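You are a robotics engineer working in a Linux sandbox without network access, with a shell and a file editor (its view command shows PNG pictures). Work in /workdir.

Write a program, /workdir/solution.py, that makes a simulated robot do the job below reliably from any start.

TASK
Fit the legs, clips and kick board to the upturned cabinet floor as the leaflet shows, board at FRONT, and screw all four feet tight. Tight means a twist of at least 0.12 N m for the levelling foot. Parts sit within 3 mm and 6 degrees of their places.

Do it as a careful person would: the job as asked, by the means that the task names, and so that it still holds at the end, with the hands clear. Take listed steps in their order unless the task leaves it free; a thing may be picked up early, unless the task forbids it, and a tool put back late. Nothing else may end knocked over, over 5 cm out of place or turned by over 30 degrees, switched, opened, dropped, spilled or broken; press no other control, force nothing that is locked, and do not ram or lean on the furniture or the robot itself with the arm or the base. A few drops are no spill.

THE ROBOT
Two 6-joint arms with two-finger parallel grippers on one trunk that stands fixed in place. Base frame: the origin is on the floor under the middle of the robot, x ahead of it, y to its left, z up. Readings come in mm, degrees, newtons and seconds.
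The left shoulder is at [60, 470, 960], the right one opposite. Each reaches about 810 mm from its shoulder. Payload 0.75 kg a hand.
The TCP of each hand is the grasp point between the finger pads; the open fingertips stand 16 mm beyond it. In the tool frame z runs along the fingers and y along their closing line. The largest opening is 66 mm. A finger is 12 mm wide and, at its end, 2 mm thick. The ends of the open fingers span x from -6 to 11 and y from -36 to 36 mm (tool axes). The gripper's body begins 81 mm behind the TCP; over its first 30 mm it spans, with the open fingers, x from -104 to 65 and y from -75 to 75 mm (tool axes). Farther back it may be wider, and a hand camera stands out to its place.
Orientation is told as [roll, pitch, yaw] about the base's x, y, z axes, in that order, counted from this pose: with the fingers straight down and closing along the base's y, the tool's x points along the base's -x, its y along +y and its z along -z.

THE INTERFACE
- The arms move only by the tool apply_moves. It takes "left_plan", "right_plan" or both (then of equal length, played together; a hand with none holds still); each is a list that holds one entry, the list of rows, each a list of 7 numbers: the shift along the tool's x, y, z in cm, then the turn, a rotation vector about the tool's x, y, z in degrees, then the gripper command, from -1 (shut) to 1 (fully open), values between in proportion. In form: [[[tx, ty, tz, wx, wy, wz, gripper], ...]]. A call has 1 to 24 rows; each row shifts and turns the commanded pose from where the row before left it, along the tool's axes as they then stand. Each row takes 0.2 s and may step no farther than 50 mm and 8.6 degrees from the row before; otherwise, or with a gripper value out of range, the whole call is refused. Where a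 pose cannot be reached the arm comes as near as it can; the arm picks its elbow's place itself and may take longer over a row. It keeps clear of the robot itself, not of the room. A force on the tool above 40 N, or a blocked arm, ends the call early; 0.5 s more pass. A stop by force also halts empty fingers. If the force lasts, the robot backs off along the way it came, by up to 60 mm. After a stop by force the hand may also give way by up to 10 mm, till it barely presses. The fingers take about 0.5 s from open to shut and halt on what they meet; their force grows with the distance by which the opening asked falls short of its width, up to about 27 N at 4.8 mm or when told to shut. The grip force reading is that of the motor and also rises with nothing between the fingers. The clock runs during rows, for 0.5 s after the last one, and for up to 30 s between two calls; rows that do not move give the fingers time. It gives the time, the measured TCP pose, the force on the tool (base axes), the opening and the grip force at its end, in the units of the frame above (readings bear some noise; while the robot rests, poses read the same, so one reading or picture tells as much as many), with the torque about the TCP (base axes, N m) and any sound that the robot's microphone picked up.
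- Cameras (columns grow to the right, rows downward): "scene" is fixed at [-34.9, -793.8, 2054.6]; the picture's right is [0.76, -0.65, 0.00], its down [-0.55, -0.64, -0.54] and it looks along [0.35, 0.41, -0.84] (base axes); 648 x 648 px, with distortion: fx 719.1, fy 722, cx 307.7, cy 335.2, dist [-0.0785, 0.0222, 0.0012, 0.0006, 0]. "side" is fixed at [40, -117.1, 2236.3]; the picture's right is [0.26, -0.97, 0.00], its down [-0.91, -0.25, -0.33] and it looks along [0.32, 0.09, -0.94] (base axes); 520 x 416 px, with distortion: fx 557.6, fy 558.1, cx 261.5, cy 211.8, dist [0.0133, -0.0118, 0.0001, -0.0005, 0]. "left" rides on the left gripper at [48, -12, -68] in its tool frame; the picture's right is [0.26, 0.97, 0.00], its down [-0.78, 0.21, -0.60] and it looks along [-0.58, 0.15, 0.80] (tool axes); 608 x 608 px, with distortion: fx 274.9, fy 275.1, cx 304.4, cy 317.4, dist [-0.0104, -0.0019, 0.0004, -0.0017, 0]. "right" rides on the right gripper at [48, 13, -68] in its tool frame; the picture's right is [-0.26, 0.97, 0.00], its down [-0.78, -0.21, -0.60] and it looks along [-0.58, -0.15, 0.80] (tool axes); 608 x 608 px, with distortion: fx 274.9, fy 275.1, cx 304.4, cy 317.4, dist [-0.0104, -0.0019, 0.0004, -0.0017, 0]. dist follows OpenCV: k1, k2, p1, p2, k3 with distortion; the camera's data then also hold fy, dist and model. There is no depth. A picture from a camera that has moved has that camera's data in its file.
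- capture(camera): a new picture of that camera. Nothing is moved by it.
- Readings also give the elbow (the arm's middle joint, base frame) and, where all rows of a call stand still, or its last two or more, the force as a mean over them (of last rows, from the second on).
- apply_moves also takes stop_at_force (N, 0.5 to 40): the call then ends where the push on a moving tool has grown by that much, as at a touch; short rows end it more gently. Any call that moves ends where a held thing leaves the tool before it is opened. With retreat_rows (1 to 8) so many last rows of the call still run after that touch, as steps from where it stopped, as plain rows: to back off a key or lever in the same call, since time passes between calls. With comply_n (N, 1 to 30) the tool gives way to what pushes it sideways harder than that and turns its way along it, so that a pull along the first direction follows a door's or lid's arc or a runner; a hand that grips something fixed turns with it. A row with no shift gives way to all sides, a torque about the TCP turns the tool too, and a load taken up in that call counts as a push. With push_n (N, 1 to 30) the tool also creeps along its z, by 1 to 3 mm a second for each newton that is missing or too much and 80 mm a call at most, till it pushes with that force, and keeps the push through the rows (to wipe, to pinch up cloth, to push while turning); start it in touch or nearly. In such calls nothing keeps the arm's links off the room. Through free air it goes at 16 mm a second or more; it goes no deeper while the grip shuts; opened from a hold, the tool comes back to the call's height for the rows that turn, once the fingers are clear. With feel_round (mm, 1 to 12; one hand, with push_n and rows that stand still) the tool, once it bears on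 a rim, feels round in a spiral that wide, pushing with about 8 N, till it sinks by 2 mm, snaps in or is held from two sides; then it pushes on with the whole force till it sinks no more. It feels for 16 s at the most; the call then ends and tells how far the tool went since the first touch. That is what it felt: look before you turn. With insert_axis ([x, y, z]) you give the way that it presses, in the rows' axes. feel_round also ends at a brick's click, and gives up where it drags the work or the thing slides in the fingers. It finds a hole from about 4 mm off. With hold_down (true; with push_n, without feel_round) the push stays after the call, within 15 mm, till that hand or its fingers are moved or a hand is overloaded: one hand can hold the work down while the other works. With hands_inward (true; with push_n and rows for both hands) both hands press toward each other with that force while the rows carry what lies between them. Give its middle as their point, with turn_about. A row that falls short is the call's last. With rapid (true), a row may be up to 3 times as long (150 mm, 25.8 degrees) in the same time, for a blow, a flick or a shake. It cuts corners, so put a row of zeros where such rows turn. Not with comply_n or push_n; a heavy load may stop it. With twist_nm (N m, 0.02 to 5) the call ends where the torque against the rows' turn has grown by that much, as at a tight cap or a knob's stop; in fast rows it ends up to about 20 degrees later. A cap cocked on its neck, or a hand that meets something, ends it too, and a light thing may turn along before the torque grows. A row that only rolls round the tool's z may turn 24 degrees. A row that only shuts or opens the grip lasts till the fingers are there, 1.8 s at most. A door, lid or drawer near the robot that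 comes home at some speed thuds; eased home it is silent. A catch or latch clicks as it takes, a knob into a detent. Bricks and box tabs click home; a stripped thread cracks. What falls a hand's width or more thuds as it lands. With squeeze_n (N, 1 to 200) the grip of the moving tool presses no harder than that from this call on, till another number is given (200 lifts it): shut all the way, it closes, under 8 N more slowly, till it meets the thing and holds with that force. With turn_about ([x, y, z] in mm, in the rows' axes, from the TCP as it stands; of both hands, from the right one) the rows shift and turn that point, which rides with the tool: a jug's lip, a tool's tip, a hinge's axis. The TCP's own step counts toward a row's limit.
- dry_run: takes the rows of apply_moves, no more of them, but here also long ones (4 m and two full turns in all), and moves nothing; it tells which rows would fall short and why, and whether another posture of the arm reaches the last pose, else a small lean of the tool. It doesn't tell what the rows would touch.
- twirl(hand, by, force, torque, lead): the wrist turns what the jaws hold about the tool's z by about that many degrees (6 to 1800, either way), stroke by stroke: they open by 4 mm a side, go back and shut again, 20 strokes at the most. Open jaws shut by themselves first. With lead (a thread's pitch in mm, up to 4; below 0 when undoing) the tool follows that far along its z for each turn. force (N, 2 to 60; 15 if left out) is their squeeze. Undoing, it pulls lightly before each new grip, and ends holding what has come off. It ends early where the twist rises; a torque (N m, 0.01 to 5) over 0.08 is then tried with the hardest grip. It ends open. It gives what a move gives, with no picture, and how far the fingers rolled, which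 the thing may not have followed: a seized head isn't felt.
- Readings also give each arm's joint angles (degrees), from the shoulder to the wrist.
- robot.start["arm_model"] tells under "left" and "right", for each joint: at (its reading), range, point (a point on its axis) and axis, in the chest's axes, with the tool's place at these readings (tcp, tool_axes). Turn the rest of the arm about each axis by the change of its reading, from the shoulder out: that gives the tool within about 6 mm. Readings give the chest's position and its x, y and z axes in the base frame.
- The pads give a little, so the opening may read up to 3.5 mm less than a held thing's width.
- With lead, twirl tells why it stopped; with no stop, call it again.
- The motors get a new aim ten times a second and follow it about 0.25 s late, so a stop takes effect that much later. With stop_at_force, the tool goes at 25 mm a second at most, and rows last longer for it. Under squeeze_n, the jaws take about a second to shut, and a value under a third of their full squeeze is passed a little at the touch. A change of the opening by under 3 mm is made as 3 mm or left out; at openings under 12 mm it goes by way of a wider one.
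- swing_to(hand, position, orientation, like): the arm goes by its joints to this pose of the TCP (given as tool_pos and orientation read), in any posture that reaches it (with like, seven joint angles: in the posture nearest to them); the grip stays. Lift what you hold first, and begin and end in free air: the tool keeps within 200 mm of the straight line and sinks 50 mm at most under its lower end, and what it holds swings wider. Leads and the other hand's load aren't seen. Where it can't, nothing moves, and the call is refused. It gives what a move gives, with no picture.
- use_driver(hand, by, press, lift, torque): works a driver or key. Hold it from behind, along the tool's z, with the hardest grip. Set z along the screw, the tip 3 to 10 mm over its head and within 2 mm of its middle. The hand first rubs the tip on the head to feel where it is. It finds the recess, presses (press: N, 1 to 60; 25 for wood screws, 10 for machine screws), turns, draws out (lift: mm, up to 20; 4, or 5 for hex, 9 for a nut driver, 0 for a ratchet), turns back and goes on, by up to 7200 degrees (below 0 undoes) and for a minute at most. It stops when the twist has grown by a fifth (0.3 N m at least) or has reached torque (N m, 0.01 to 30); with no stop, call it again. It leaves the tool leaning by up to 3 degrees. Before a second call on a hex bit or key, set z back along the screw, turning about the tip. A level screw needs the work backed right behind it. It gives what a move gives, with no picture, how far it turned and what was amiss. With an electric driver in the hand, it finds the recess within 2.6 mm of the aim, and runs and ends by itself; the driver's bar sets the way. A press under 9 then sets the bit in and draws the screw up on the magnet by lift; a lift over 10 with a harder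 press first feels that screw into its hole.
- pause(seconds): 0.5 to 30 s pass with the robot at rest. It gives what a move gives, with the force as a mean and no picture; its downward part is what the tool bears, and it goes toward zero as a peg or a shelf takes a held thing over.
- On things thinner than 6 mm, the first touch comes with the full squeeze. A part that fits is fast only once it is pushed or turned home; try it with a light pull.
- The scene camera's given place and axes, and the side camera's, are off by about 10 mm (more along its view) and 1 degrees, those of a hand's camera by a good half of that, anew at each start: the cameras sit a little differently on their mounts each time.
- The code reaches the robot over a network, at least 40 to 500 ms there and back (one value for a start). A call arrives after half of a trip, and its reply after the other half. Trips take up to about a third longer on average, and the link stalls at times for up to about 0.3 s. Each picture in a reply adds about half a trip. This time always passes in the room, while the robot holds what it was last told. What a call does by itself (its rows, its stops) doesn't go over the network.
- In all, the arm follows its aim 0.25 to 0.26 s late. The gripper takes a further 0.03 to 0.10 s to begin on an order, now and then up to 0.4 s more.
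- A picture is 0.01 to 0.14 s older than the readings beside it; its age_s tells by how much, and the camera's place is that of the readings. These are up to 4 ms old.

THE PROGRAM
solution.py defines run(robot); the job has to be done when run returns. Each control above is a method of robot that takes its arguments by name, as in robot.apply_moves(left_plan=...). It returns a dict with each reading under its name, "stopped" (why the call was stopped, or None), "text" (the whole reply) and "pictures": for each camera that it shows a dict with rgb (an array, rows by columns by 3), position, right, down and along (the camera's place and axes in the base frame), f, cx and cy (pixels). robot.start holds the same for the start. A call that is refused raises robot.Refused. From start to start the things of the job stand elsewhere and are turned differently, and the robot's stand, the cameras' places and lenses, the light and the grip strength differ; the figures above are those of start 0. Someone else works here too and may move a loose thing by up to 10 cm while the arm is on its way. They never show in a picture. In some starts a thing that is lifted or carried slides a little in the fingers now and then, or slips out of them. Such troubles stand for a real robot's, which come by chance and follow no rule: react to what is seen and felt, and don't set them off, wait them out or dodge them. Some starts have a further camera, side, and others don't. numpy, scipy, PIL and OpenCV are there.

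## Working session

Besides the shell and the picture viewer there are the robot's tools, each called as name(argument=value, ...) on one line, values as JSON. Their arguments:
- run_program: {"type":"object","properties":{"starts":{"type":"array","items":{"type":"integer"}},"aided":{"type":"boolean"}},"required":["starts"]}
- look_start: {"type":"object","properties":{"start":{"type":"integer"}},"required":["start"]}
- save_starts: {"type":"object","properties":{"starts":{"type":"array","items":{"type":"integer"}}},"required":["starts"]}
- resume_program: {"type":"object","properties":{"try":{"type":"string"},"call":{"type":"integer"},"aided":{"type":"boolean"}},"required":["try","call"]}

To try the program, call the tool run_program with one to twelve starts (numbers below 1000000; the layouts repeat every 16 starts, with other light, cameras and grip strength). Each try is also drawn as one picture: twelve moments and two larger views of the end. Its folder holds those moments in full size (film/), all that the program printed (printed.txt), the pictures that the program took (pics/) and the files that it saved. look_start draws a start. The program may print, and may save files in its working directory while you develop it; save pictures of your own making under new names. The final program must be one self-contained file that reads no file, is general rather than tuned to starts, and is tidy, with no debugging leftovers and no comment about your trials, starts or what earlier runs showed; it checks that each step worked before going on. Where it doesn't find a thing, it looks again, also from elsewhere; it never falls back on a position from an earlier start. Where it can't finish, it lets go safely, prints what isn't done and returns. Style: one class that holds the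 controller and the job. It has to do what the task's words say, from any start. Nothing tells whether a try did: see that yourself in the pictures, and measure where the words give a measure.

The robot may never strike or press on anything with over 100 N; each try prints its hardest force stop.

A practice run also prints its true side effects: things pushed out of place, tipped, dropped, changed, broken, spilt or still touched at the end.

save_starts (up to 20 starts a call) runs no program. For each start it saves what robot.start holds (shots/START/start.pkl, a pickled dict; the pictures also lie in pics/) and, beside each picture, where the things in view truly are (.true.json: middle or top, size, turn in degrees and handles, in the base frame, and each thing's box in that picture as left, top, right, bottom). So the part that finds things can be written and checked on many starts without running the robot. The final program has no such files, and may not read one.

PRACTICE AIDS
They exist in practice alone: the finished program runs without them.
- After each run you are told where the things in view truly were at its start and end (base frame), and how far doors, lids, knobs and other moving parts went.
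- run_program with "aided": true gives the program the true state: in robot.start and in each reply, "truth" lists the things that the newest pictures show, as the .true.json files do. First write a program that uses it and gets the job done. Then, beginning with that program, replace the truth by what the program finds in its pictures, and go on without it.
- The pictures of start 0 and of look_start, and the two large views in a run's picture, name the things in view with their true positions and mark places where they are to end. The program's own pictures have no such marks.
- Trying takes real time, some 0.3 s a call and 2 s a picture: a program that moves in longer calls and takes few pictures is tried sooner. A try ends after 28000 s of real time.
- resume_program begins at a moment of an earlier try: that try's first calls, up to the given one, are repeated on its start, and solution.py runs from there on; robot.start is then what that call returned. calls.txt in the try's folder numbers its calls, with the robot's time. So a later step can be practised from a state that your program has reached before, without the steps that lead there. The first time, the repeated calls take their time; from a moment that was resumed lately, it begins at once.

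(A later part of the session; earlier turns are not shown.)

View /workdir/v/a.png

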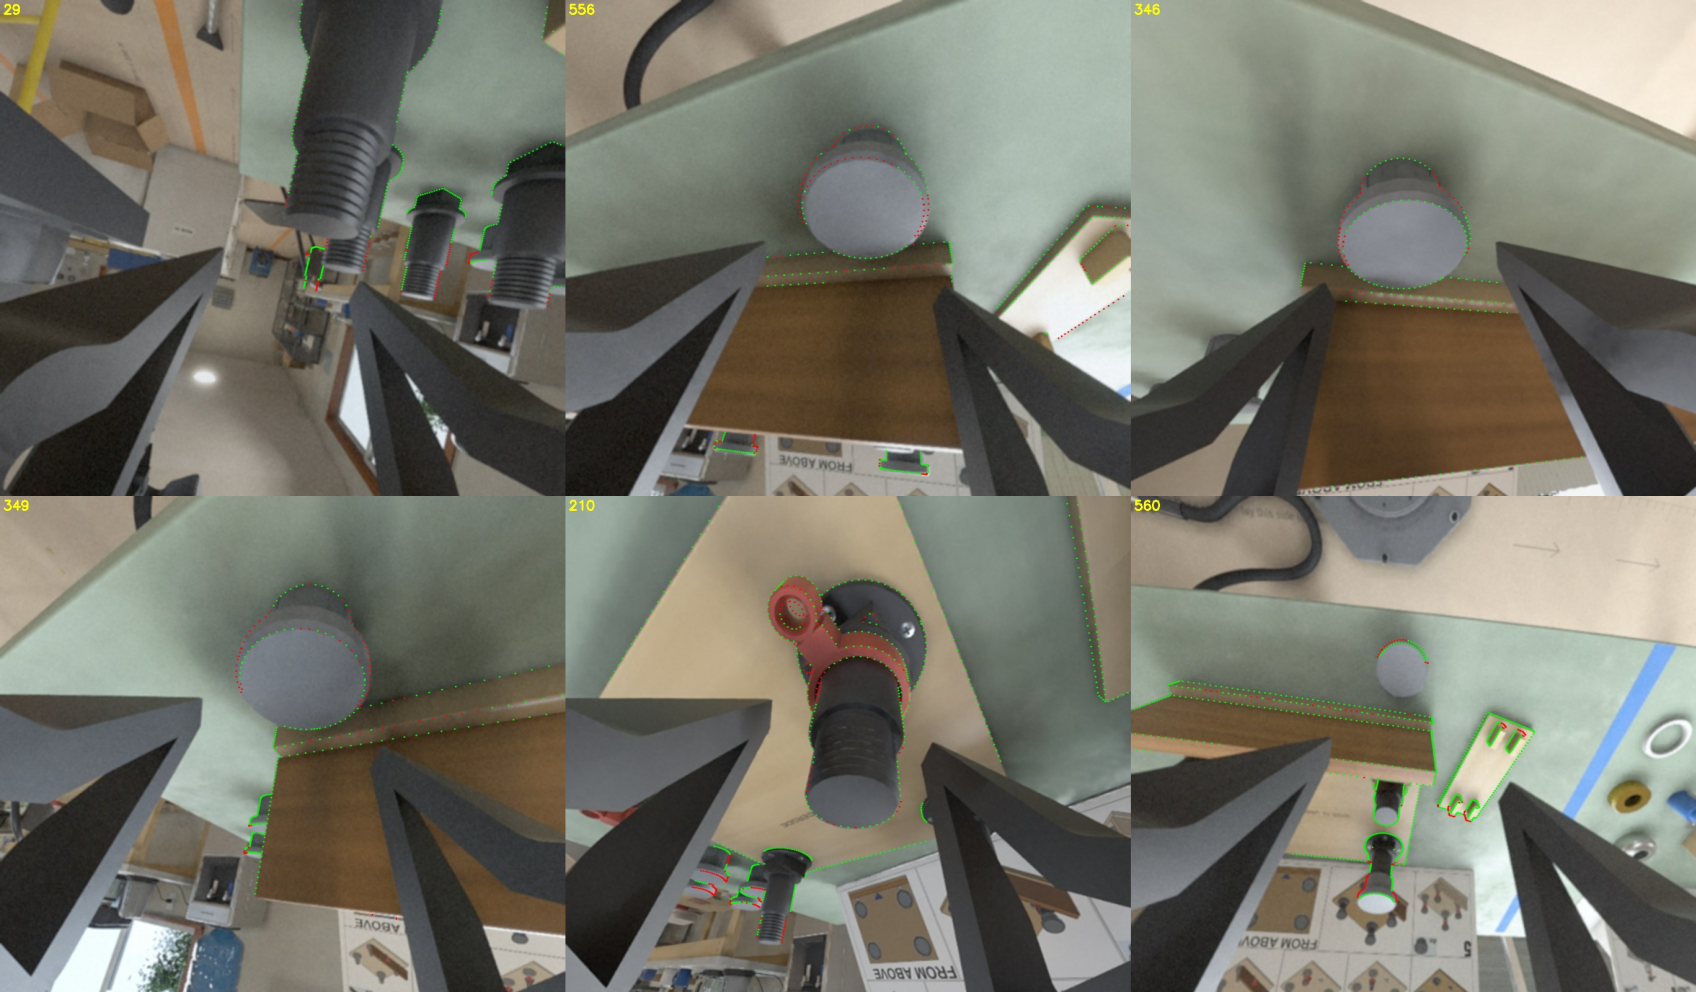

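```bash
cd /workdir; wc -l src/*; cat build.sh; cat src/10_geometry* src/20_shapes*
```

```text
  158 src/10_geometry.py
  248 src/20_shapes.py
  194 src/30_pictures.py
   87 src/32_seeds.py
   23 src/35_routes.py
  189 src/40_state.py
  152 src/50_motion.py
  212 src/60_seeing.py
  164 src/70_planning.py
  316 src/80_handling.py
 1743 total
#!/bin/bash
# build.sh            -> the final program;   build.sh dev/a.py dev/b.py -> with development files appended
cd /workdir; cat src/*.py "$@" > solution.py; python3 -m py_compile solution.py && wc -l solution.py
"""Fits legs, clips, kick board and levelling feet to an upturned cabinet floor.

The hand cameras match outlines of the parts to their pictures. One Kalman filter holds the
poses of all parts together with the errors of both arms, so every move is aimed by what was
last seen. Lengths are in mm and angles in degrees; a pose is a 4 x 4 matrix.
"""
from types import SimpleNamespace as Record

import cv2
import numpy as np
from scipy.spatial.transform import Rotation


# ---------------------------------------------------------------- poses

def pose(position=(0, 0, 0), axes=None):
    T = np.eye(4)
    T[:3, 3] = position
    if axes is not None:
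        T[:3, :3] = axes
    return T


def inv(T):
    return pose(-T[:3, :3].T @ T[:3, 3], T[:3, :3].T)


def apply(T, points):
    return np.asarray(points, float) @ T[:3, :3].T + T[:3, 3]


def twist(v):
    """The pose for a shift and a rotation vector."""
    return pose(v[:3], Rotation.from_rotvec(v[3:], degrees=True).as_matrix())


def untwist(T):
    return np.r_[T[:3, 3], Rotation.from_matrix(T[:3, :3]).as_rotvec(degrees=True)]


def adjoint(T):
    """Carries a small twist from the frame with pose T over to the frame that T is given in."""
    R = T[:3, :3]
    return np.block([[R, np.radians(np.cross(T[:3, 3], R.T).T)], [0 * R, R]])


def unit(v):
    return v / (np.linalg.norm(v, axis=-1, keepdims=True) + 1e-12)


def rot_y(angle):
    c, s = np.cos(np.radians(angle)), np.sin(np.radians(angle))
    return np.array([[c, 0, s], [0, 1, 0], [-s, 0, c]])


def rot_z(angle):
    c, s = np.cos(np.radians(angle)), np.sin(np.radians(angle))
    return np.array([[c, -s, 0], [s, c, 0], [0, 0, 1]])


def upright(position, yaw=0.0):
    return pose(position, rot_z(yaw))


def raised(T, height):
    return pose((0, 0, height)) @ T


def yaw_of(T):
    return np.degrees(np.arctan2(T[1, 0] - T[0, 1], T[0, 0] + T[1, 1]))


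def lean_of(T):
    return np.degrees(np.arccos(np.clip(T[2, 2], -1, 1)))


def wrapped(angle, period=360.0):
    return (angle + period / 2) % period - period / 2


def between(A, B, share):
    step = untwist(inv(A) @ B)
    return A @ twist(step * share)


def facing(position, target):
    """A pose whose z points at the target."""
    z = unit(target - position)
    x = unit(np.cross((0.01, 1, 0), z))
    return pose(position, np.c_[x, np.cross(z, x), z])


FINGERS_DOWN = np.diag([-1.0, 1.0, -1.0])


def hand_pose(position, heading, tilt):
    """Fingers that point down, tilted forward toward the heading, and close on a level line."""
    return pose(position, rot_z(heading) @ rot_y(-tilt) @ FINGERS_DOWN)


# ---------------------------------------------------------------- arm kinematics
# Joints: base, shoulder, elbow, forearm roll, wrist pitch, wrist roll.

UPPER_ARM, ELBOW_OFFSET, FOREARM, HAND = 305.85, 11.227, 300.0, 199.7
REACH = 597.0
JOINT_LOW = np.array([-120, -60, 0, -150, 8, -168])
JOINT_HIGH = np.array([120, 69.5, 165, 150, 120, 168])

# The joints are soft: degrees by which they sag and stick (in part for each metre of lever on
# which the hand's weight acts), N m that a degree of lead gives, and how fast the rest is learnt.
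SAG = np.array([0, -2.7, -0.5, 0, -2.0, 0])
FRICTION = np.array([0.08, 0.75, 0.15, 0.12, 0.12, 0.12])
FRICTION_BY_LOAD = np.array([0, 1.2, 0, 0, 0, 0])
STIFFNESS = np.array([2.7, 2.7, 2.7, 1.0, 1.0, 1.0])
LEARNING = np.array([0.3, 0.4, 0.35, 0.1, 0.2, 0.1])


def links(shoulder, q):
    """The tool's pose, and a point and the axis of each joint."""
    upper = rot_z(q[0]) @ rot_y(q[1])
    fore = upper @ rot_y(q[2])
    rolled = fore @ rot_z(q[3])
    tool = rolled @ rot_y(q[4]) @ rot_z(q[5])
    elbow = shoulder + UPPER_ARM * (upper @ rot_y(ELBOW_OFFSET))[:, 2]
    wrist = elbow + FOREARM * fore[:, 2]
    points = np.array([shoulder, shoulder, elbow, wrist, wrist, wrist])
    axes = np.array([(0, 0, 1), upper[:, 1], upper[:, 1], fore[:, 2], rolled[:, 1], tool[:, 2]])
    return pose(wrist + HAND * tool[:, 2], tool), points, axes


def forward(shoulder, q):
    return links(shoulder, q)[0]


def stretch(shoulder, T):
    return np.linalg.norm(T[:3, 3] - HAND * T[:3, 2] - shoulder)


def inverse(shoulder, T, limit=605.0):
    """Joint angles for a tool pose; beyond the limit the wrist is drawn toward the shoulder."""
    wrist = T[:3, 3] - HAND * T[:3, 2] - shoulder
    span = min(np.linalg.norm(wrist), limit)
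    bend = np.arccos((span ** 2 - UPPER_ARM ** 2 - FOREARM ** 2) / (2 * UPPER_ARM * FOREARM))
    lean = (np.arctan2(np.hypot(wrist[0], wrist[1]), wrist[2])
            - np.arctan2(FOREARM * np.sin(bend), UPPER_ARM + FOREARM * np.cos(bend)))
    q = np.degrees([np.arctan2(wrist[1], wrist[0]), lean, bend]) + (0, -ELBOW_OFFSET, ELBOW_OFFSET)
    M = (rot_z(q[0]) @ rot_y(q[1] + q[2])).T @ T[:3, :3]
    return np.r_[q, np.degrees([np.arctan2(M[1, 2], M[0, 2]), np.arccos(np.clip(M[2, 2], -1, 1)),
                                np.arctan2(M[2, 1], -M[2, 0])])]


def levers(shoulder, q, behind=0.0):
    """Torque on each joint (N m) of 1 N that pulls down at a point behind the TCP."""
    T, points, axes = links(shoulder, q)
    at = T[:3, 3] - behind * T[:3, 2]
    return (np.cross(at - points, (0, 0, -1)) * axes).sum(1) / 1000


# ---------------------------------------------------------------- shapes of the parts

# Each material has a colour for its sides and one for its top, which catches more light.
COLOURS = dict(black=((35, 35, 37), (45, 45, 47)), rim=((35, 35, 37), (85, 85, 87)),
               panel=((90, 70, 42), (175, 140, 95)), table=((130, 155, 130), (130, 155, 130)),
               oak=((80, 52, 27), (135, 92, 55)), grey=((60, 62, 62), (125, 125, 130)),
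               red=((90, 30, 25), (185, 70, 65)), steel=((70, 68, 62), (210, 210, 215)),
               blue=((50, 90, 170), (50, 90, 170)), other=((140, 140, 130), (140, 140, 130)),
               vague=((1, 1, 1), (1, 1, 1)))
MATERIALS = list(COLOURS)
VAGUE = MATERIALS.index('vague')
GLARE = dict(black=0.42, rim=0.42, oak=0.55, red=0.42)
FACES = np.log(np.reshape(list(COLOURS.values()), (-1, 3)))


def contrast(a, b):
    """Weights of red, green and blue that answer to a step from face a to face b."""
    step = FACES[b] - FACES[a]
    light, hue = step.mean(), step - step.mean()
    weights = np.zeros(3)
    if abs(light) > 0.55:
        weights += np.sign(light) / 5
    if np.linalg.norm(hue) > 0.12 and a // 2 != b // 2:
        weights += unit(hue) * (1.0 if weights.any() else 1.5)
    return weights


CONTRAST = np.array([[contrast(a, b) for b in range(len(FACES))] for a in range(len(FACES))])


def box(material, x0, x1, y0, y1, z0, z1):
    return Record(form='box', material=MATERIALS.index(material), lit=z1,
                  low=np.array([x0, y0, z0], float), high=np.array([x1, y1, z1], float))


def cylinder(material, x, y, radius, z0, z1, bore=0.0, shaded=False):
    return Record(form='cylinder', material=MATERIALS.index(material), lit=z1 + shaded,
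                  centre=np.array([x, y], float), radius=radius, z0=z0, z1=z1, bore=bore)


def decal(material, corners, z):
    return Record(form='decal', material=MATERIALS.index(material),
                  corners=np.array(corners, float), z=z, lit=z)


# The panel's x points away from FRONT and its y to the left; z counts from the table.
TABLE_Z = 750.0
PANEL_TOP, SOCKET_FLOOR, SOCKET_TOP, CLIP_SEAT = 18.0, 22.0, 38.0, 42.0
SOCKETS = {('front', 'left'): (-58.0, 105.0), ('front', 'right'): (-58.0, -105.0),
           ('rear', 'left'): (88.0, 105.0), ('rear', 'right'): (88.0, -105.0)}
FOOT_HEIGHT, BOARD_HEIGHT, REST_HEIGHT = 36.0, 92.0, 8.0
FOOT_START, FOOT_END, PITCH = 92.0, 82.5, 3.0
EYE, PIN = 36.0, 17.75

SHAPES = {
    'table': [box('table', -2000, 2000, -2000, 2000, -40, 0)],
    'panel': [box('panel', -130, 130, -145, 145, 0, PANEL_TOP),
              decal('blue', [(-100, 0), (-78.3, -19.7), (-78.3, 19.7)], PANEL_TOP + 0.1)]
    + [solid for x, y in SOCKETS.values() for solid in (
        cylinder('black', x, y, 30.8, PANEL_TOP, 21.6),
        box('rim', x - 18, x + 18, y - 18, y + 18, 21.6, SOCKET_TOP),
        decal('vague', np.add((x, y), [(-14, -14), (14, -14), (14, 14), (-14, 14)]), SOCKET_TOP + 0.1))],
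    'leg': [box('black', -11.8, 11.8, -11.8, 11.8, 0.6, 16), cylinder('black', 0, 0, 21.9, 16, 20),
            cylinder('black', 0, 0, 15.85, 20, 59.7), cylinder('black', 0, 0, 12.75, 59.7, 85.6)],
    'clip': [cylinder('red', 0, 0, 20.2, 0, 14, 16.8), cylinder('red', -EYE, 0, 7.6, 0, 14, 3.8),
             box('red', -29.5, -18, -6, 6, 0, 14)],
    'foot': [cylinder('grey', 0, 0, 18.7, 0, 28), cylinder('grey', 0, 0, 25.85, 28, 34.5, shaded=True),
             cylinder('grey', 0, 0, 24.1, 34.5, FOOT_HEIGHT)],
    'board': [box('oak', -7.75, 7.75, -145, 145, 0, BOARD_HEIGHT)]
    + [solid for y in (-105, 105) for solid in (
        box('steel', 7.75, 9.25, y - 11.3, y + 11.3, 45.6, 64.2),
        box('steel', 7.75, 21.45, y - 8, y + 8, 38.7, 46.4),
        cylinder('steel', PIN, y, 2.7, 28.3, 38.7))],
    'rest': [box('panel', -32, 32, -75, 75, 0, REST_HEIGHT)]
    + [box('panel', x - 4.15, x + 4.15, y - 13, y + 13, REST_HEIGHT, 25.4)
       for x in (-13.55, 13.55) for y in (-58, 58)],
    'leaflet': [box('other', 0, 100, -165, 270, 0, 300)],
}
LEAFLET = pose((147, 0, 0), rot_y(20))


def hit(solid, origin, rays):
    """How far along each ray it meets the solid."""
    with np.errstate(divide='ignore', invalid='ignore'):
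        if solid.form == 'decal':
            t = (solid.z - origin[2]) / rays[:, 2]
            p = origin[:2] + t[:, None] * rays[:, :2]
            inside = t > 0
            for a, b in zip(solid.corners, np.roll(solid.corners, -1, 0)):
                inside &= (b[0] - a[0]) * (p[:, 1] - a[1]) > (b[1] - a[1]) * (p[:, 0] - a[0])
            return np.where(inside, t, np.inf)
        if solid.form == 'box':
            a, b = (solid.low - origin) / rays, (solid.high - origin) / rays
            enter, leave = np.minimum(a, b).max(1), np.maximum(a, b).min(1)
        else:
            offset = origin[:2] - solid.centre
            square, middle = (rays[:, :2] ** 2).sum(1), -rays[:, :2] @ offset

            def crossings(radius):
                half = np.sqrt(middle ** 2 - square * (offset @ offset - radius ** 2))
                return (middle - half) / square, (middle + half) / square

            a, b = (solid.z0 - origin[2]) / rays[:, 2], (solid.z1 - origin[2]) / rays[:, 2]
            near, far = crossings(solid.radius)
            enter, leave = np.maximum(near, np.minimum(a, b)), np.minimum(far, np.maximum(a, b))
            if solid.bore:
                near, far = crossings(solid.bore)
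                enter = np.where((near < enter) & (enter < far), far, enter)
        return np.where((enter < leave) & (enter > 0), enter, np.inf)


def edges(solid, eye):
    """Points along the solid's edges and outline as seen from the eye, with their directions."""
    lines, points, directions = [], [], []
    if solid.form == 'box':
        for k in range(3):
            for first in (solid.low, solid.high):
                for second in (solid.low, solid.high):
                    a = solid.low.copy()
                    a[(k + 1) % 3], a[(k + 2) % 3] = first[(k + 1) % 3], second[(k + 2) % 3]
                    lines.append((a, a + np.eye(3)[k] * (solid.high - solid.low)))
    elif solid.form == 'decal':
        corners = np.c_[solid.corners, np.full(len(solid.corners), solid.z)]
        lines = list(zip(corners, np.roll(corners, -1, 0)))
    else:
        to_eye = eye[:2] - solid.centre
        bearing = np.arctan2(to_eye[1], to_eye[0])
        for radius in filter(None, (solid.radius, solid.bore)):
            a = bearing + np.linspace(0, 2 * np.pi, int(10 + 2 * radius), endpoint=False)
            for z in (solid.z0, solid.z1):
                points.append(np.c_[solid.centre + radius * np.c_[np.cos(a), np.sin(a)], z + 0 * a])
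                directions.append(np.c_[-np.sin(a), np.cos(a), 0 * a])
        half = np.arccos(min(1.0, solid.radius / (np.linalg.norm(to_eye) + 1e-9)))
        for a in (bearing + half, bearing - half):
            x, y = solid.centre + solid.radius * np.array([np.cos(a), np.sin(a)])
            lines.append((np.array([x, y, solid.z0]), np.array([x, y, solid.z1])))
    for a, b in lines:
        length = np.linalg.norm(b - a)
        n = int(np.clip(length / 2, 1, 24 + length / 12))
        points.append(a + (b - a) * ((np.arange(n) + 0.5) / n)[:, None])
        directions.append(np.tile((b - a) / length, (n, 1)))
    return np.vstack(points), np.vstack(directions)


def distance(solid, points):
    """Signed distance of points from a box or a cylinder."""
    if solid.form == 'box':
        out = np.maximum(solid.low - points, points - solid.high)
    else:
        out = np.c_[np.linalg.norm(points[:, :2] - solid.centre, axis=1) - solid.radius,
                    np.maximum(solid.z0 - points[:, 2], points[:, 2] - solid.z1)]
    return np.linalg.norm(np.maximum(out, 0), axis=1) + np.minimum(out.max(1), 0)


HULLS = {kind: np.vstack([edges(s, np.array([999.0, 0, 0]))[0][::5] for s in shape])
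         for kind, shape in SHAPES.items()}
BOUNDS = {kind: box('other', *np.c_[hull.min(0), hull.max(0)].ravel()) for kind, hull in HULLS.items()}


def gaps(kind, T, points, far=40.0):
    """How far points are from a thing at pose T; farther ones count as that far."""
    local, out = apply(inv(T), points), np.full(len(points), far)
    near = ((local > BOUNDS[kind].low - far) & (local < BOUNDS[kind].high + far)).all(1)
    if near.any():
        out[near] = np.min([distance(s, local[near]) for s in SHAPES[kind] if s.form != 'decal'], 0)
    return np.minimum(out, far)


# A finger seen from its tip: the corners there, and how its far inner edge and its near outer
# edge run back toward the palm (for the finger at +y, less half the opening).
TIP_FAR, TIP_NEAR = np.array([-0.5, 0, 16]), np.array([9.2, 2.1, 16])
EDGE_FAR, EDGE_NEAR = np.array([-0.359, 0.098, -1]), np.array([0.203, 0.426, -1])
FULL_OPENING = 66.0


def finger_edges(opening):
    """Points on the outline of both fingers, their directions and the way into the finger."""
    runs = ((TIP_FAR, EDGE_FAR, 45, 30, (3, 1, -2)), (TIP_NEAR, EDGE_NEAR, 28, 30, (-3, 0, -1)),
            (TIP_FAR, np.array([1.0, 0, 0]), 8.2, 8, (0, 0.3, -3)))
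    rows = [np.array([start + (0, opening / 2, 0) + t * way, unit(way), inward]) * (1, side, 1)
            for side in (1, -1) for start, way, length, n, inward in runs
            for t in np.linspace(1.5, length, n)]
    return np.transpose(rows, (1, 0, 2))


def block(xs, ys, zs):
    return np.array(np.meshgrid(xs, ys, zs), float).reshape(3, -1).T


# The rest of the hand: the fingers' rail, a housing on one side, the camera on the other, the wrist.
BODY = np.vstack([block((-31, 0, 33), np.linspace(-76, 76, 11), (-73, -98)),
                  block((-104, -80, -56), (-25, 0, 25), (-95, -135)),
                  block((42, 56, 70), (-26, -9, 9, 26), (-62, -78, -95)),
                  block((-36, 0, 36), (-36, -12, 12, 36), (-115, -140, -165, -190, -215, -240))])


def hand_points(opening):
    """Points on the hand's surface, but for the very tips of the fingers, in the tool's frame."""
    z = np.array([10, 3, -6, -16, -26, -36, -46, -56, -68])
    far, near, thick = (np.interp(-z, (-16, 46, 56, 68), values) for values in (
        (-1, -27, -26, -23), (10, 31, 29, 23), (3, 31, 31, 31)))
    return np.vstack([BODY] + [np.c_[x, side * (opening / 2 + y), z] for side in (1, -1)
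                               for x in (far, (far + near) / 2, near) for y in (0 * z, thick / 2, thick)])


def grips(holds, turns, tilts):
    """Tool poses on a part, by their turn; a hold is a point of the part, one of the pads, a cost,
    and the least tilt at which the camera sees the end of the part that is to go in."""
    return Record(poses=np.array([[hand_pose(point, turn, tilt) @ pose(-np.array(pad))
                                   for point, pad, _, _ in holds for tilt in tilts] for turn in turns]),
                  extra=np.array([cost for _, _, cost, _ in holds for _ in tilts]),
                  blind=np.array([tilt < least for _, _, _, least in holds for tilt in tilts]))


# Of each part: its weight (N), the least and greatest width that the grip reads, the opening with which the
# fingers go round it, the tilt of the hand that suits it, how high above its grip the hand looks
# at it, the turn after which it looks the same, the turns in which it may be set aside, the
# heights above its seat at which it may catch on the way in, the push that seats it, how far
# above the seat it may be let go, and its grips.
ALL_ROUND = range(0, 360, 10)
PARTS = {
    'leg': Record(weight=0.4, widths=(21, 34), opening=50, tilt=40, hover=70, period=90, yaws=(0, 30, 60),
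                  catches=[16], wiggle=7, push=6, slack=3, limits=(3, 3, 6), grips=grips(
        [((0, 0, 47), (3, 0, 0), 0, 35), ((0, 0, 76), (4, 0, 6), 4, 45)], ALL_ROUND, range(20, 61, 5))),
    'clip': Record(weight=0.1, widths=(35, 43), opening=58, tilt=15, hover=40, period=360, yaws=(-60, -30, 0, 30, 60),
                   catches=[66, 40], wiggle=0, push=3, slack=3, limits=(2.8, 2.5, 3.5), grips=grips(
        [((0, 0, 10), (4.5, 0, 10), 0, 0)], np.add.outer((0, 180), range(-50, 51, 10)).ravel(), range(0, 46, 5))),
    'board': Record(weight=2.0, widths=(12, 19), opening=44, tilt=10, hover=50, period=360, yaws=range(-105, 16, 15),
                    catches=[10], wiggle=0.6, push=4, slack=3, limits=(2.8, 2.5, 4), grips=grips(
        [((0, 0, 78), (3, 0, 0), 0, -90)], (90, 270), range(-10, 41, 5))),
    'foot': Record(weight=0.4, widths=(45, 54), opening=66, tilt=20, hover=40, period=10, yaws=(0,),
                   catches=[16], wiggle=0, push=1, slack=10, limits=(4, 6, 9), grips=grips(
        [((0, 0, 31), (3.5, 0, 5), 0, 0), ((0, 0, 32), (4.5, 0, 11), 1.5, 0)], ALL_ROUND, range(0, 61, 5))),
}


def seat(kind, socket):
    """A part's pose on the panel when it has been put in its place."""
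    if kind == 'board':
        return pose((SOCKETS['front', 'left'][0] - EYE - PIN, 0, PANEL_TOP))
    return pose((*SOCKETS[socket], dict(leg=SOCKET_FLOOR, clip=CLIP_SEAT, foot=FOOT_START)[kind]))


CORNERS = [('rear', 'left'), ('rear', 'right'), ('front', 'left'), ('front', 'right')]
ORDER = ([('leg', corner) for corner in CORNERS] + [('clip', corner) for corner in CORNERS[:1:-1]]
         + [('board', ('front',))] + [('foot', corner) for corner in CORNERS])
```

```bash
cd /workdir; cat src/40_state* src/50_motion*
```

```text
# ---------------------------------------------------------------- the controller and the job

class Setback(Exception):
    """A step that didn't work out."""


# Spread of an arm's errors: shift of its base, offsets of its joints, their flex under gravity,
# a fixed twist of the tool, and a twist that changes from place to place.
LOCAL_SPREAD = np.array([1.0, 1.0, 1.0, 0.25, 0.25, 0.25])
ARM_SPREAD = np.r_[3, 3, 3, 1, 1.2, 1.5, 2, 2, 2, 0.7, 0.7, 1.5, 2, 2, 2, 1, 1, 1, LOCAL_SPREAD]

# How far one picture is trusted: the weight of an edge point, the least error that it leaves in
# a thing's pose, the fewest points that count and the least share of them that must fit.
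EDGE_WEIGHT = 1.0
SHAPE_SPREAD = np.array([0.15, 0.15, 0.25, 0.15, 0.15, 0.15])
FEW_POINTS, POOR_FIT, GOOD_FIT = 20, 0.35, 0.68

# How many things of each kind there are, in the order in which they are looked for.
COUNTS = dict(panel=1, board=1, leg=4, foot=4, clip=2)

# By how much a thing may have moved: unnoticed between two looks, when pushed, and when it slid
# in the fingers (along the tool's axes).
AT_REST, PUSHED = (0.1, 0.1, 0, 0, 0, 0.05), (7, 7, 0, 0, 0, 4)
HELD, SLID = (0.1, 0.02, 0.1, 0.05, 0.2, 0.05), (4, 0.2, 4, 0.5, 8, 0.5)

# How closely each part keeps to its place once it is in.
SEATED = dict(leg=(0.3, 0.3, 0.1, 0.3, 0.3, 1), clip=(0.6, 0.6, 0.1, 0.3, 0.3, 20),
              board=(3, 5, 0.1, 0.5, 0.1, 3), foot=(0.5, 0.5, 3, 0.5, 0.5, 1000))

DISTURBED = dict(clip=(0.5, 0.5, 0.3, 0.5, 0.5, 5), board=(1.5, 1.5, 0.5, 0.3, 0.5, 0.5))

# Poses from which the left hand, and mirrored the right one, views the table: place, heading, tilt.
SURVEY = [((400, 170, 1020), -30, -5), ((470, 330, 990), -15, 5), ((520, 220, 970), -10, 25),
          ((420, 80, 980), 0, 20)]
SEARCH = SURVEY + [((x, y, 990), -10, 0) for y in (100, 230, 360, 490) for x in (380, 490, 570) if x - y < 450]

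# Where a part is tried when it doesn't go in as seen: shifts (mm) and turns (degrees).
RETRIES = [(0, 0, 0), (0, 0, 0), (0, 0, 1), (0, 0, -1), (1, 0, 0), (-1, 0, 0), (0, 1, 0), (0, -1, 0)]

# The squeeze (N) at which the pads slip on a tight foot before the panel turns, and the twist
# (N m) that tells that it is tight.
SQUEEZE, TIGHT = 7, 0.2


class Fitter:
    def __init__(self, robot):
        self.robot, self.reading = robot, robot.start
        self.covariance = np.zeros((0, 0))
        self.things, self.bare, self.lost_at = [], np.zeros(GRID.shape[:2], np.uint8), np.zeros(2)
        self.arms = [self.new_arm(side) for side in ('left', 'right')]
        self.steps = [Record(kind=kind, name=' '.join(socket + (kind,)), place=seat(kind, socket), thing=None,
                             done=False, failures=0) for kind, socket in ORDER]

    # ------------------------------------------------------------ what is known

    def new_slots(self, spread):
        start = len(self.covariance)
        self.covariance = np.pad(self.covariance, (0, len(spread)))
        self.covariance[start:, start:] = np.diag(np.square(spread))
        return slice(start, start + len(spread))

    def new_arm(self, side):
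        start = self.robot.start
        shoulder = np.add(start['chest position'], start['arm_model'][side]['point'][1])
        mount = inv(self.read_pose(side)) @ read_picture(start['pictures'][side]).told
        return Record(kind='arm', side=side, shoulder=shoulder, slots=self.new_slots(ARM_SPREAD),
                      errors=np.zeros(len(ARM_SPREAD)), q=inverse(shoulder, self.read_pose(side)),
                      told_mount=mount, mount=mount, command=None, opening=FULL_OPENING, held=None,
                      trim=np.zeros((2, 6)), outward=np.sign(shoulder[1]), parked=False)

    def new_thing(self, kind, T, spread, parent=None):
        """A thing at pose T on its parent: the room (None), the panel or an arm."""
        thing = Record(kind=kind, slots=self.new_slots(spread), parent=parent, local=T, fitted=False,
                       share=0.0, points=0, doubt=0, votes=np.zeros(len(SPINS.get(kind, ()))))
        self.things.append(thing)
        return thing

    def forget(self, thing):
        self.lost_at = self.pose_of(thing)[:2, 3]
        self.things = [other for other in self.things if other is not thing]

    def snapshot(self):
        return (self.covariance.copy(), list(self.things),
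                [(body, dict(vars(body))) for body in self.arms + self.things])

    def restore(self, snapshot):
        self.covariance, self.things = snapshot[0].copy(), list(snapshot[1])
        for body, fields in snapshot[2]:
            vars(body).update(fields)

    def all_of(self, kind):
        return [thing for thing in self.things if thing.kind == kind]

    @property
    def panel(self):
        return self.all_of('panel')[0]

    def read_pose(self, side):
        axes = Rotation.from_euler('xyz', self.reading[side + '_orientation'], degrees=True)
        return pose(self.reading[side + '_tool_pos'], axes.as_matrix() @ FINGERS_DOWN)

    def true_tool(self, arm, q, errors=None):
        e = arm.errors if errors is None else errors
        q = q + e[3:9]
        q[[1, 2, 4]] += e[9:12] * levers(arm.shoulder, q, 120)[[1, 2, 4]] / (0.5, 0.3, 0.08)
        return forward(arm.shoulder + e[:3], q) @ twist(e[12:18] + e[18:])

    def joints_for(self, arm, T):
        """The joint readings at which the tool truly has this pose."""
        q = inverse(arm.shoulder, T, REACH + 5)
        for _ in range(3):
            q = inverse(arm.shoulder, T @ inv(self.true_tool(arm, q)) @ forward(arm.shoulder, q), REACH + 5)
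        return q

    def pose_of(self, body):
        if body.kind == 'arm':
            return self.true_tool(body, body.q)
        return body.local if body.parent is None else self.pose_of(body.parent) @ body.local

    def errors_of(self, body):
        """The twist of a body in its own frame for each unit of the filter's state."""
        E = np.zeros((6, len(self.covariance)))
        if body.kind == 'arm':
            back = inv(self.pose_of(body))
            E[:, body.slots] = np.transpose([
                untwist(back @ self.true_tool(body, body.q, body.errors + step)) / 0.01
                for step in 0.01 * np.eye(len(body.errors))])
        else:
            E[:, body.slots] = np.eye(6)
            if body.parent is not None:
                E += adjoint(inv(body.local)) @ self.errors_of(body.parent)
        return E

    def errors_between(self, thing, other):
        """The same for a thing as it is seen from another body, or from the room."""
        if other is None:
            return self.errors_of(thing)
        return (self.errors_of(thing)
                - adjoint(inv(self.pose_of(thing)) @ self.pose_of(other)) @ self.errors_of(other))

    def nudge(self, change):
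        for arm in self.arms:
            arm.errors = arm.errors + change[arm.slots]
        for thing in self.things:
            thing.local = thing.local @ twist(change[thing.slots])

    def loosen(self, thing, spread, axes=None):
        """The thing may have moved by about this much, along its own axes or the given ones."""
        turn = np.eye(6) if axes is None else adjoint(inv(self.pose_of(thing)) @ axes)
        self.covariance[thing.slots, thing.slots] += turn @ np.diag(np.square(spread)) @ turn.T

    def reparent(self, thing, parent):
        change = np.eye(len(self.covariance))
        change[thing.slots] = self.errors_between(thing, parent)
        T = self.pose_of(thing)
        thing.parent, thing.local = parent, T if parent is None else inv(self.pose_of(parent)) @ T
        self.covariance = change @ self.covariance @ change.T

    def turn(self, thing, angle):
        """Takes the thing to be turned about its own axis by about this angle."""
        change, turn = np.eye(len(self.covariance)), upright((0, 0, 0), angle)
        change[thing.slots, thing.slots] = adjoint(inv(turn))
        thing.local, self.covariance = thing.local @ turn, change @ self.covariance @ change.T
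        thing.votes = np.roll(thing.votes, -round(angle / SPINS[thing.kind][1]))
        if thing.kind != 'board':
            self.loosen(thing, (0.3, 0.3, 0, 0, 0, 4))

    def constrain(self, thing, misses, spread):
        """Takes in that these functions of the thing's pose on its parent are about zero."""
        now = np.array(misses(thing.local))
        H = np.zeros((len(now), len(self.covariance)))
        H[:, thing.slots] = np.transpose([(misses(thing.local @ twist(step)) - now) / 0.01
                                          for step in 0.01 * np.eye(6)])
        P = self.covariance
        gain = P @ H.T @ np.linalg.inv(H @ P @ H.T + np.diag(np.square(spread)))
        self.covariance = P - gain @ H @ P
        self.nudge(-gain @ now)

    def moved_to(self, arm, read):
        """Takes in a new reading; the farther the arm went, the less of its local error stays."""
        step = untwist(inv(forward(arm.shoulder, arm.q)) @ read)
        kept = np.exp(-np.linalg.norm(step[:3]) / 150 - np.linalg.norm(step[3:]) / 30 - 0.01)
        local = slice(arm.slots.stop - 6, arm.slots.stop)
        arm.q = inverse(arm.shoulder, read)
        arm.errors[-6:] *= kept
        self.covariance[local] *= kept
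        self.covariance[:, local] *= kept
        self.covariance[local, local] += (1 - kept ** 2) * np.diag(LOCAL_SPREAD ** 2)

    # ------------------------------------------------------------ moving

    def note(self, arm, reply):
        self.reading = reply
        self.moved_to(arm, self.read_pose(arm.side))

    def width(self, arm):
        return self.reading[arm.side + '_width']

    def slack(self, arm, q, sense=0, push=0):
        """By how much the joints' aims must lead them: against sag, friction and a push down."""
        lever = levers(arm.shoulder, q, 120)
        lead = SAG * lever + (FRICTION + FRICTION_BY_LOAD * np.abs(lever)) * sense
        lead += np.where(sense > 0, arm.trim[1], np.where(sense < 0, arm.trim[0], arm.trim.mean(0)))
        weight = PARTS[arm.held.kind].weight if arm.held else 0
        return lead + (push - weight) * levers(arm.shoulder, q) / STIFFNESS

    def take_over(self, arm):
        """Makes the commanded pose known by commanding the pose that the arm has."""
        T = forward(arm.shoulder, arm.q + self.slack(arm, arm.q))
        angles = Rotation.from_matrix(T[:3, :3] @ FINGERS_DOWN).as_euler('xyz', degrees=True)
        arm.command = T
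        try:
            self.note(arm, self.robot.swing_to(hand=arm.side, position=T[:3, 3].tolist(),
                                               orientation=angles.tolist()))
        except self.robot.Refused:
            arm.command = self.read_pose(arm.side)

    def send(self, arm, steps, **options):
        """Commands pairs of joint aims and finger opening; tells why, if the robot broke off."""
        rows, arm.parked = [], False
        for aim, opening in steps:
            start, goal = arm.command, forward(arm.shoulder, aim)
            step = untwist(inv(start) @ goal)
            count = int(max(np.linalg.norm(step[:3]) / 49, np.linalg.norm(step[3:]) / 8.5)) + 1
            for k in range(1, count + 1):
                T = between(start, goal, k / count)
                row = untwist(inv(arm.command) @ T) / (10, 10, 10, 1, 1, 1)
                rows.append(row.tolist() + [float(2 * opening / FULL_OPENING - 1)])
                arm.command, arm.opening = T, opening
        for k in range(0, len(rows), 24):
            self.note(arm, self.robot.apply_moves(**{arm.side + '_plan': [rows[k:k + 24]]}, **options))
            stopped = self.reading['stopped']
            why = stopped or next((key for key in self.reading if 'out of reach' in key), '')
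            if why:
                self.take_over(arm)
            self.check_grip(arm)
            if stopped and 'torque grew' not in stopped:
                raise Setback(stopped)
            if why:
                return why
        return ''

    def check_grip(self, arm):
        thing = arm.held
        if thing and self.width(arm) < PARTS[thing.kind].widths[0]:
            arm.held, thing.doubt = None, 1
            self.forget(thing)
            raise Setback(f'a {thing.kind} slipped out of the fingers')

    def aims(self, arm, path, start):
        """Aims that lead the joints along a path, and the way that each joint went last."""
        aims, sense = [], np.zeros(6)
        for q in path:
            going = np.abs(q - start) > 0.04
            sense, start = np.where(going, np.sign(q - start), sense), np.where(going, q, start)
            aims.append(q + self.slack(arm, q, sense))
        return aims, sense

    def follow(self, arm, path, opening=None, free=True, **options):
        """Moves along joint positions and rests at the last; in free air it learns the friction."""
        opening = arm.opening if opening is None else opening
        aims, sense = self.aims(arm, path, arm.q)
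        aims += [aims[-1], path[-1] + self.slack(arm, path[-1])]
        steps = [(arm.q + self.slack(arm, arm.q), opening)] * (opening > arm.opening)
        start = arm.q
        why = self.send(arm, steps + [(aim, opening) for aim in aims], **options)
        record(arm, start, path, sense, free and not why)
        if free and not why:
            rate = LEARNING / (1 if len(path) < 3 else 3)
            arm.trim += rate * np.clip(path[-1] - arm.q, -0.7, 0.7) * [sense < 0, sense > 0]
        return why

    def line(self, arm, start, goal, step=30):
        """Joint positions along a straight move of the tool."""
        move = untwist(inv(start) @ goal)
        count = int(max(np.linalg.norm(move[:3]) / step, np.linalg.norm(move[3:]) / 6)) + 1
        return [self.joints_for(arm, between(start, goal, k / count)) for k in range(1, count + 1)]

    def arc(self, arm, start, goal):
        """Joint positions along a move in which all joints turn evenly."""
        poses = [forward(arm.shoulder, q) for q in np.linspace(start, goal, 9)]
        steps = np.array([untwist(inv(A) @ B) for A, B in zip(poses, poses[1:])])
        longest = 8 * np.linalg.norm(steps.reshape(-1, 2, 3), axis=2).max(0)
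        count = int(max(*longest / (40, 7), np.abs(goal - start).max() / 12)) + 1
        return list(np.linspace(start, goal, count + 1)[1:])

    def set_fingers(self, arm, opening, **options):
        aim = arm.q + self.slack(arm, arm.q)
        self.send(arm, [(aim, opening)] * 3, **options)

    def check_reach(self, arm, T):
        q = self.joints_for(arm, T)
        if np.linalg.norm(self.true_tool(arm, q)[:3, 3] - T[:3, 3]) > 3 or not self.within_limits(arm, T):
            raise Setback('the hand cannot reach the place')

    def shift(self, arm, T, step=30, **options):
        return self.follow(arm, self.line(arm, self.pose_of(arm), T, step), **options)

    def miss(self, arm, T):
        """How far the tool is from a pose: sideways, upward and in angle."""
        now = self.pose_of(arm)
        return (np.linalg.norm(now[:2, 3] - T[:2, 3]), now[2, 3] - T[2, 3],
                np.linalg.norm(untwist(inv(now) @ T)[3:]))

    def settle(self, arm, T, sideways=0.8, upward=2.0, angle=1.0):
        """Repeats a short move until the soft joints have truly come to the pose. The shoulder
        sticks most, so it stays as it is where a slightly different height allows that."""
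        self.check_reach(arm, T)
        for _ in range(7):
            off, above, turned = self.miss(arm, T)
            log('   settle', np.array([off, above, turned]))
            if off < sideways and abs(above) < upward and turned < angle:
                return
            shoulder = [self.joints_for(arm, raised(T, height))[1] for height in (0, 1)]
            height = (arm.q[1] - shoulder[0]) / (shoulder[1] - shoulder[0])
            self.shift(arm, raised(T, height * (abs(height) < 0.8 * upward)), 10, free=max(off, abs(above)) < 8)
        if max(off, abs(above)) > 5:
            raise Setback('the hand is held up')

    def sink(self, arm, T):
        """Goes down to a pose in stages, so that anything in the way is met gently."""
        height = self.miss(arm, T)[1]
        for left in np.linspace(height, 0, int(abs(height) / 24) + 2)[1:]:
            self.shift(arm, raised(T, left), 10, free=False)
            if self.miss(arm, T)[1] > left + 6:
                self.shift(arm, raised(T, left), 10, free=False)
            if self.miss(arm, T)[1] > left + 6:
                raise Setback('something is in the way of the hand')

    def rise(self, arm, height):
        self.shift(arm, raised(self.pose_of(arm), height), 10, free=False)

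    def press(self, arm, T, force):
        """Sinks to a pose and pushes there with about this force; gives the height that is left."""
        path = self.line(arm, self.pose_of(arm), T, 4)
        aims, sense = self.aims(arm, path, arm.q)
        pushes = np.linspace(0, force, int(force / 3) + 2)[1:].tolist() + [force] * 2
        aims += [path[-1] + self.slack(arm, path[-1], sense, push) for push in pushes]
        self.send(arm, [(aim, arm.opening) for aim in aims])
        log('   pressed', np.array(self.miss(arm, T)), self.reading[arm.side + '_force'])
        return self.miss(arm, T)[1]
```

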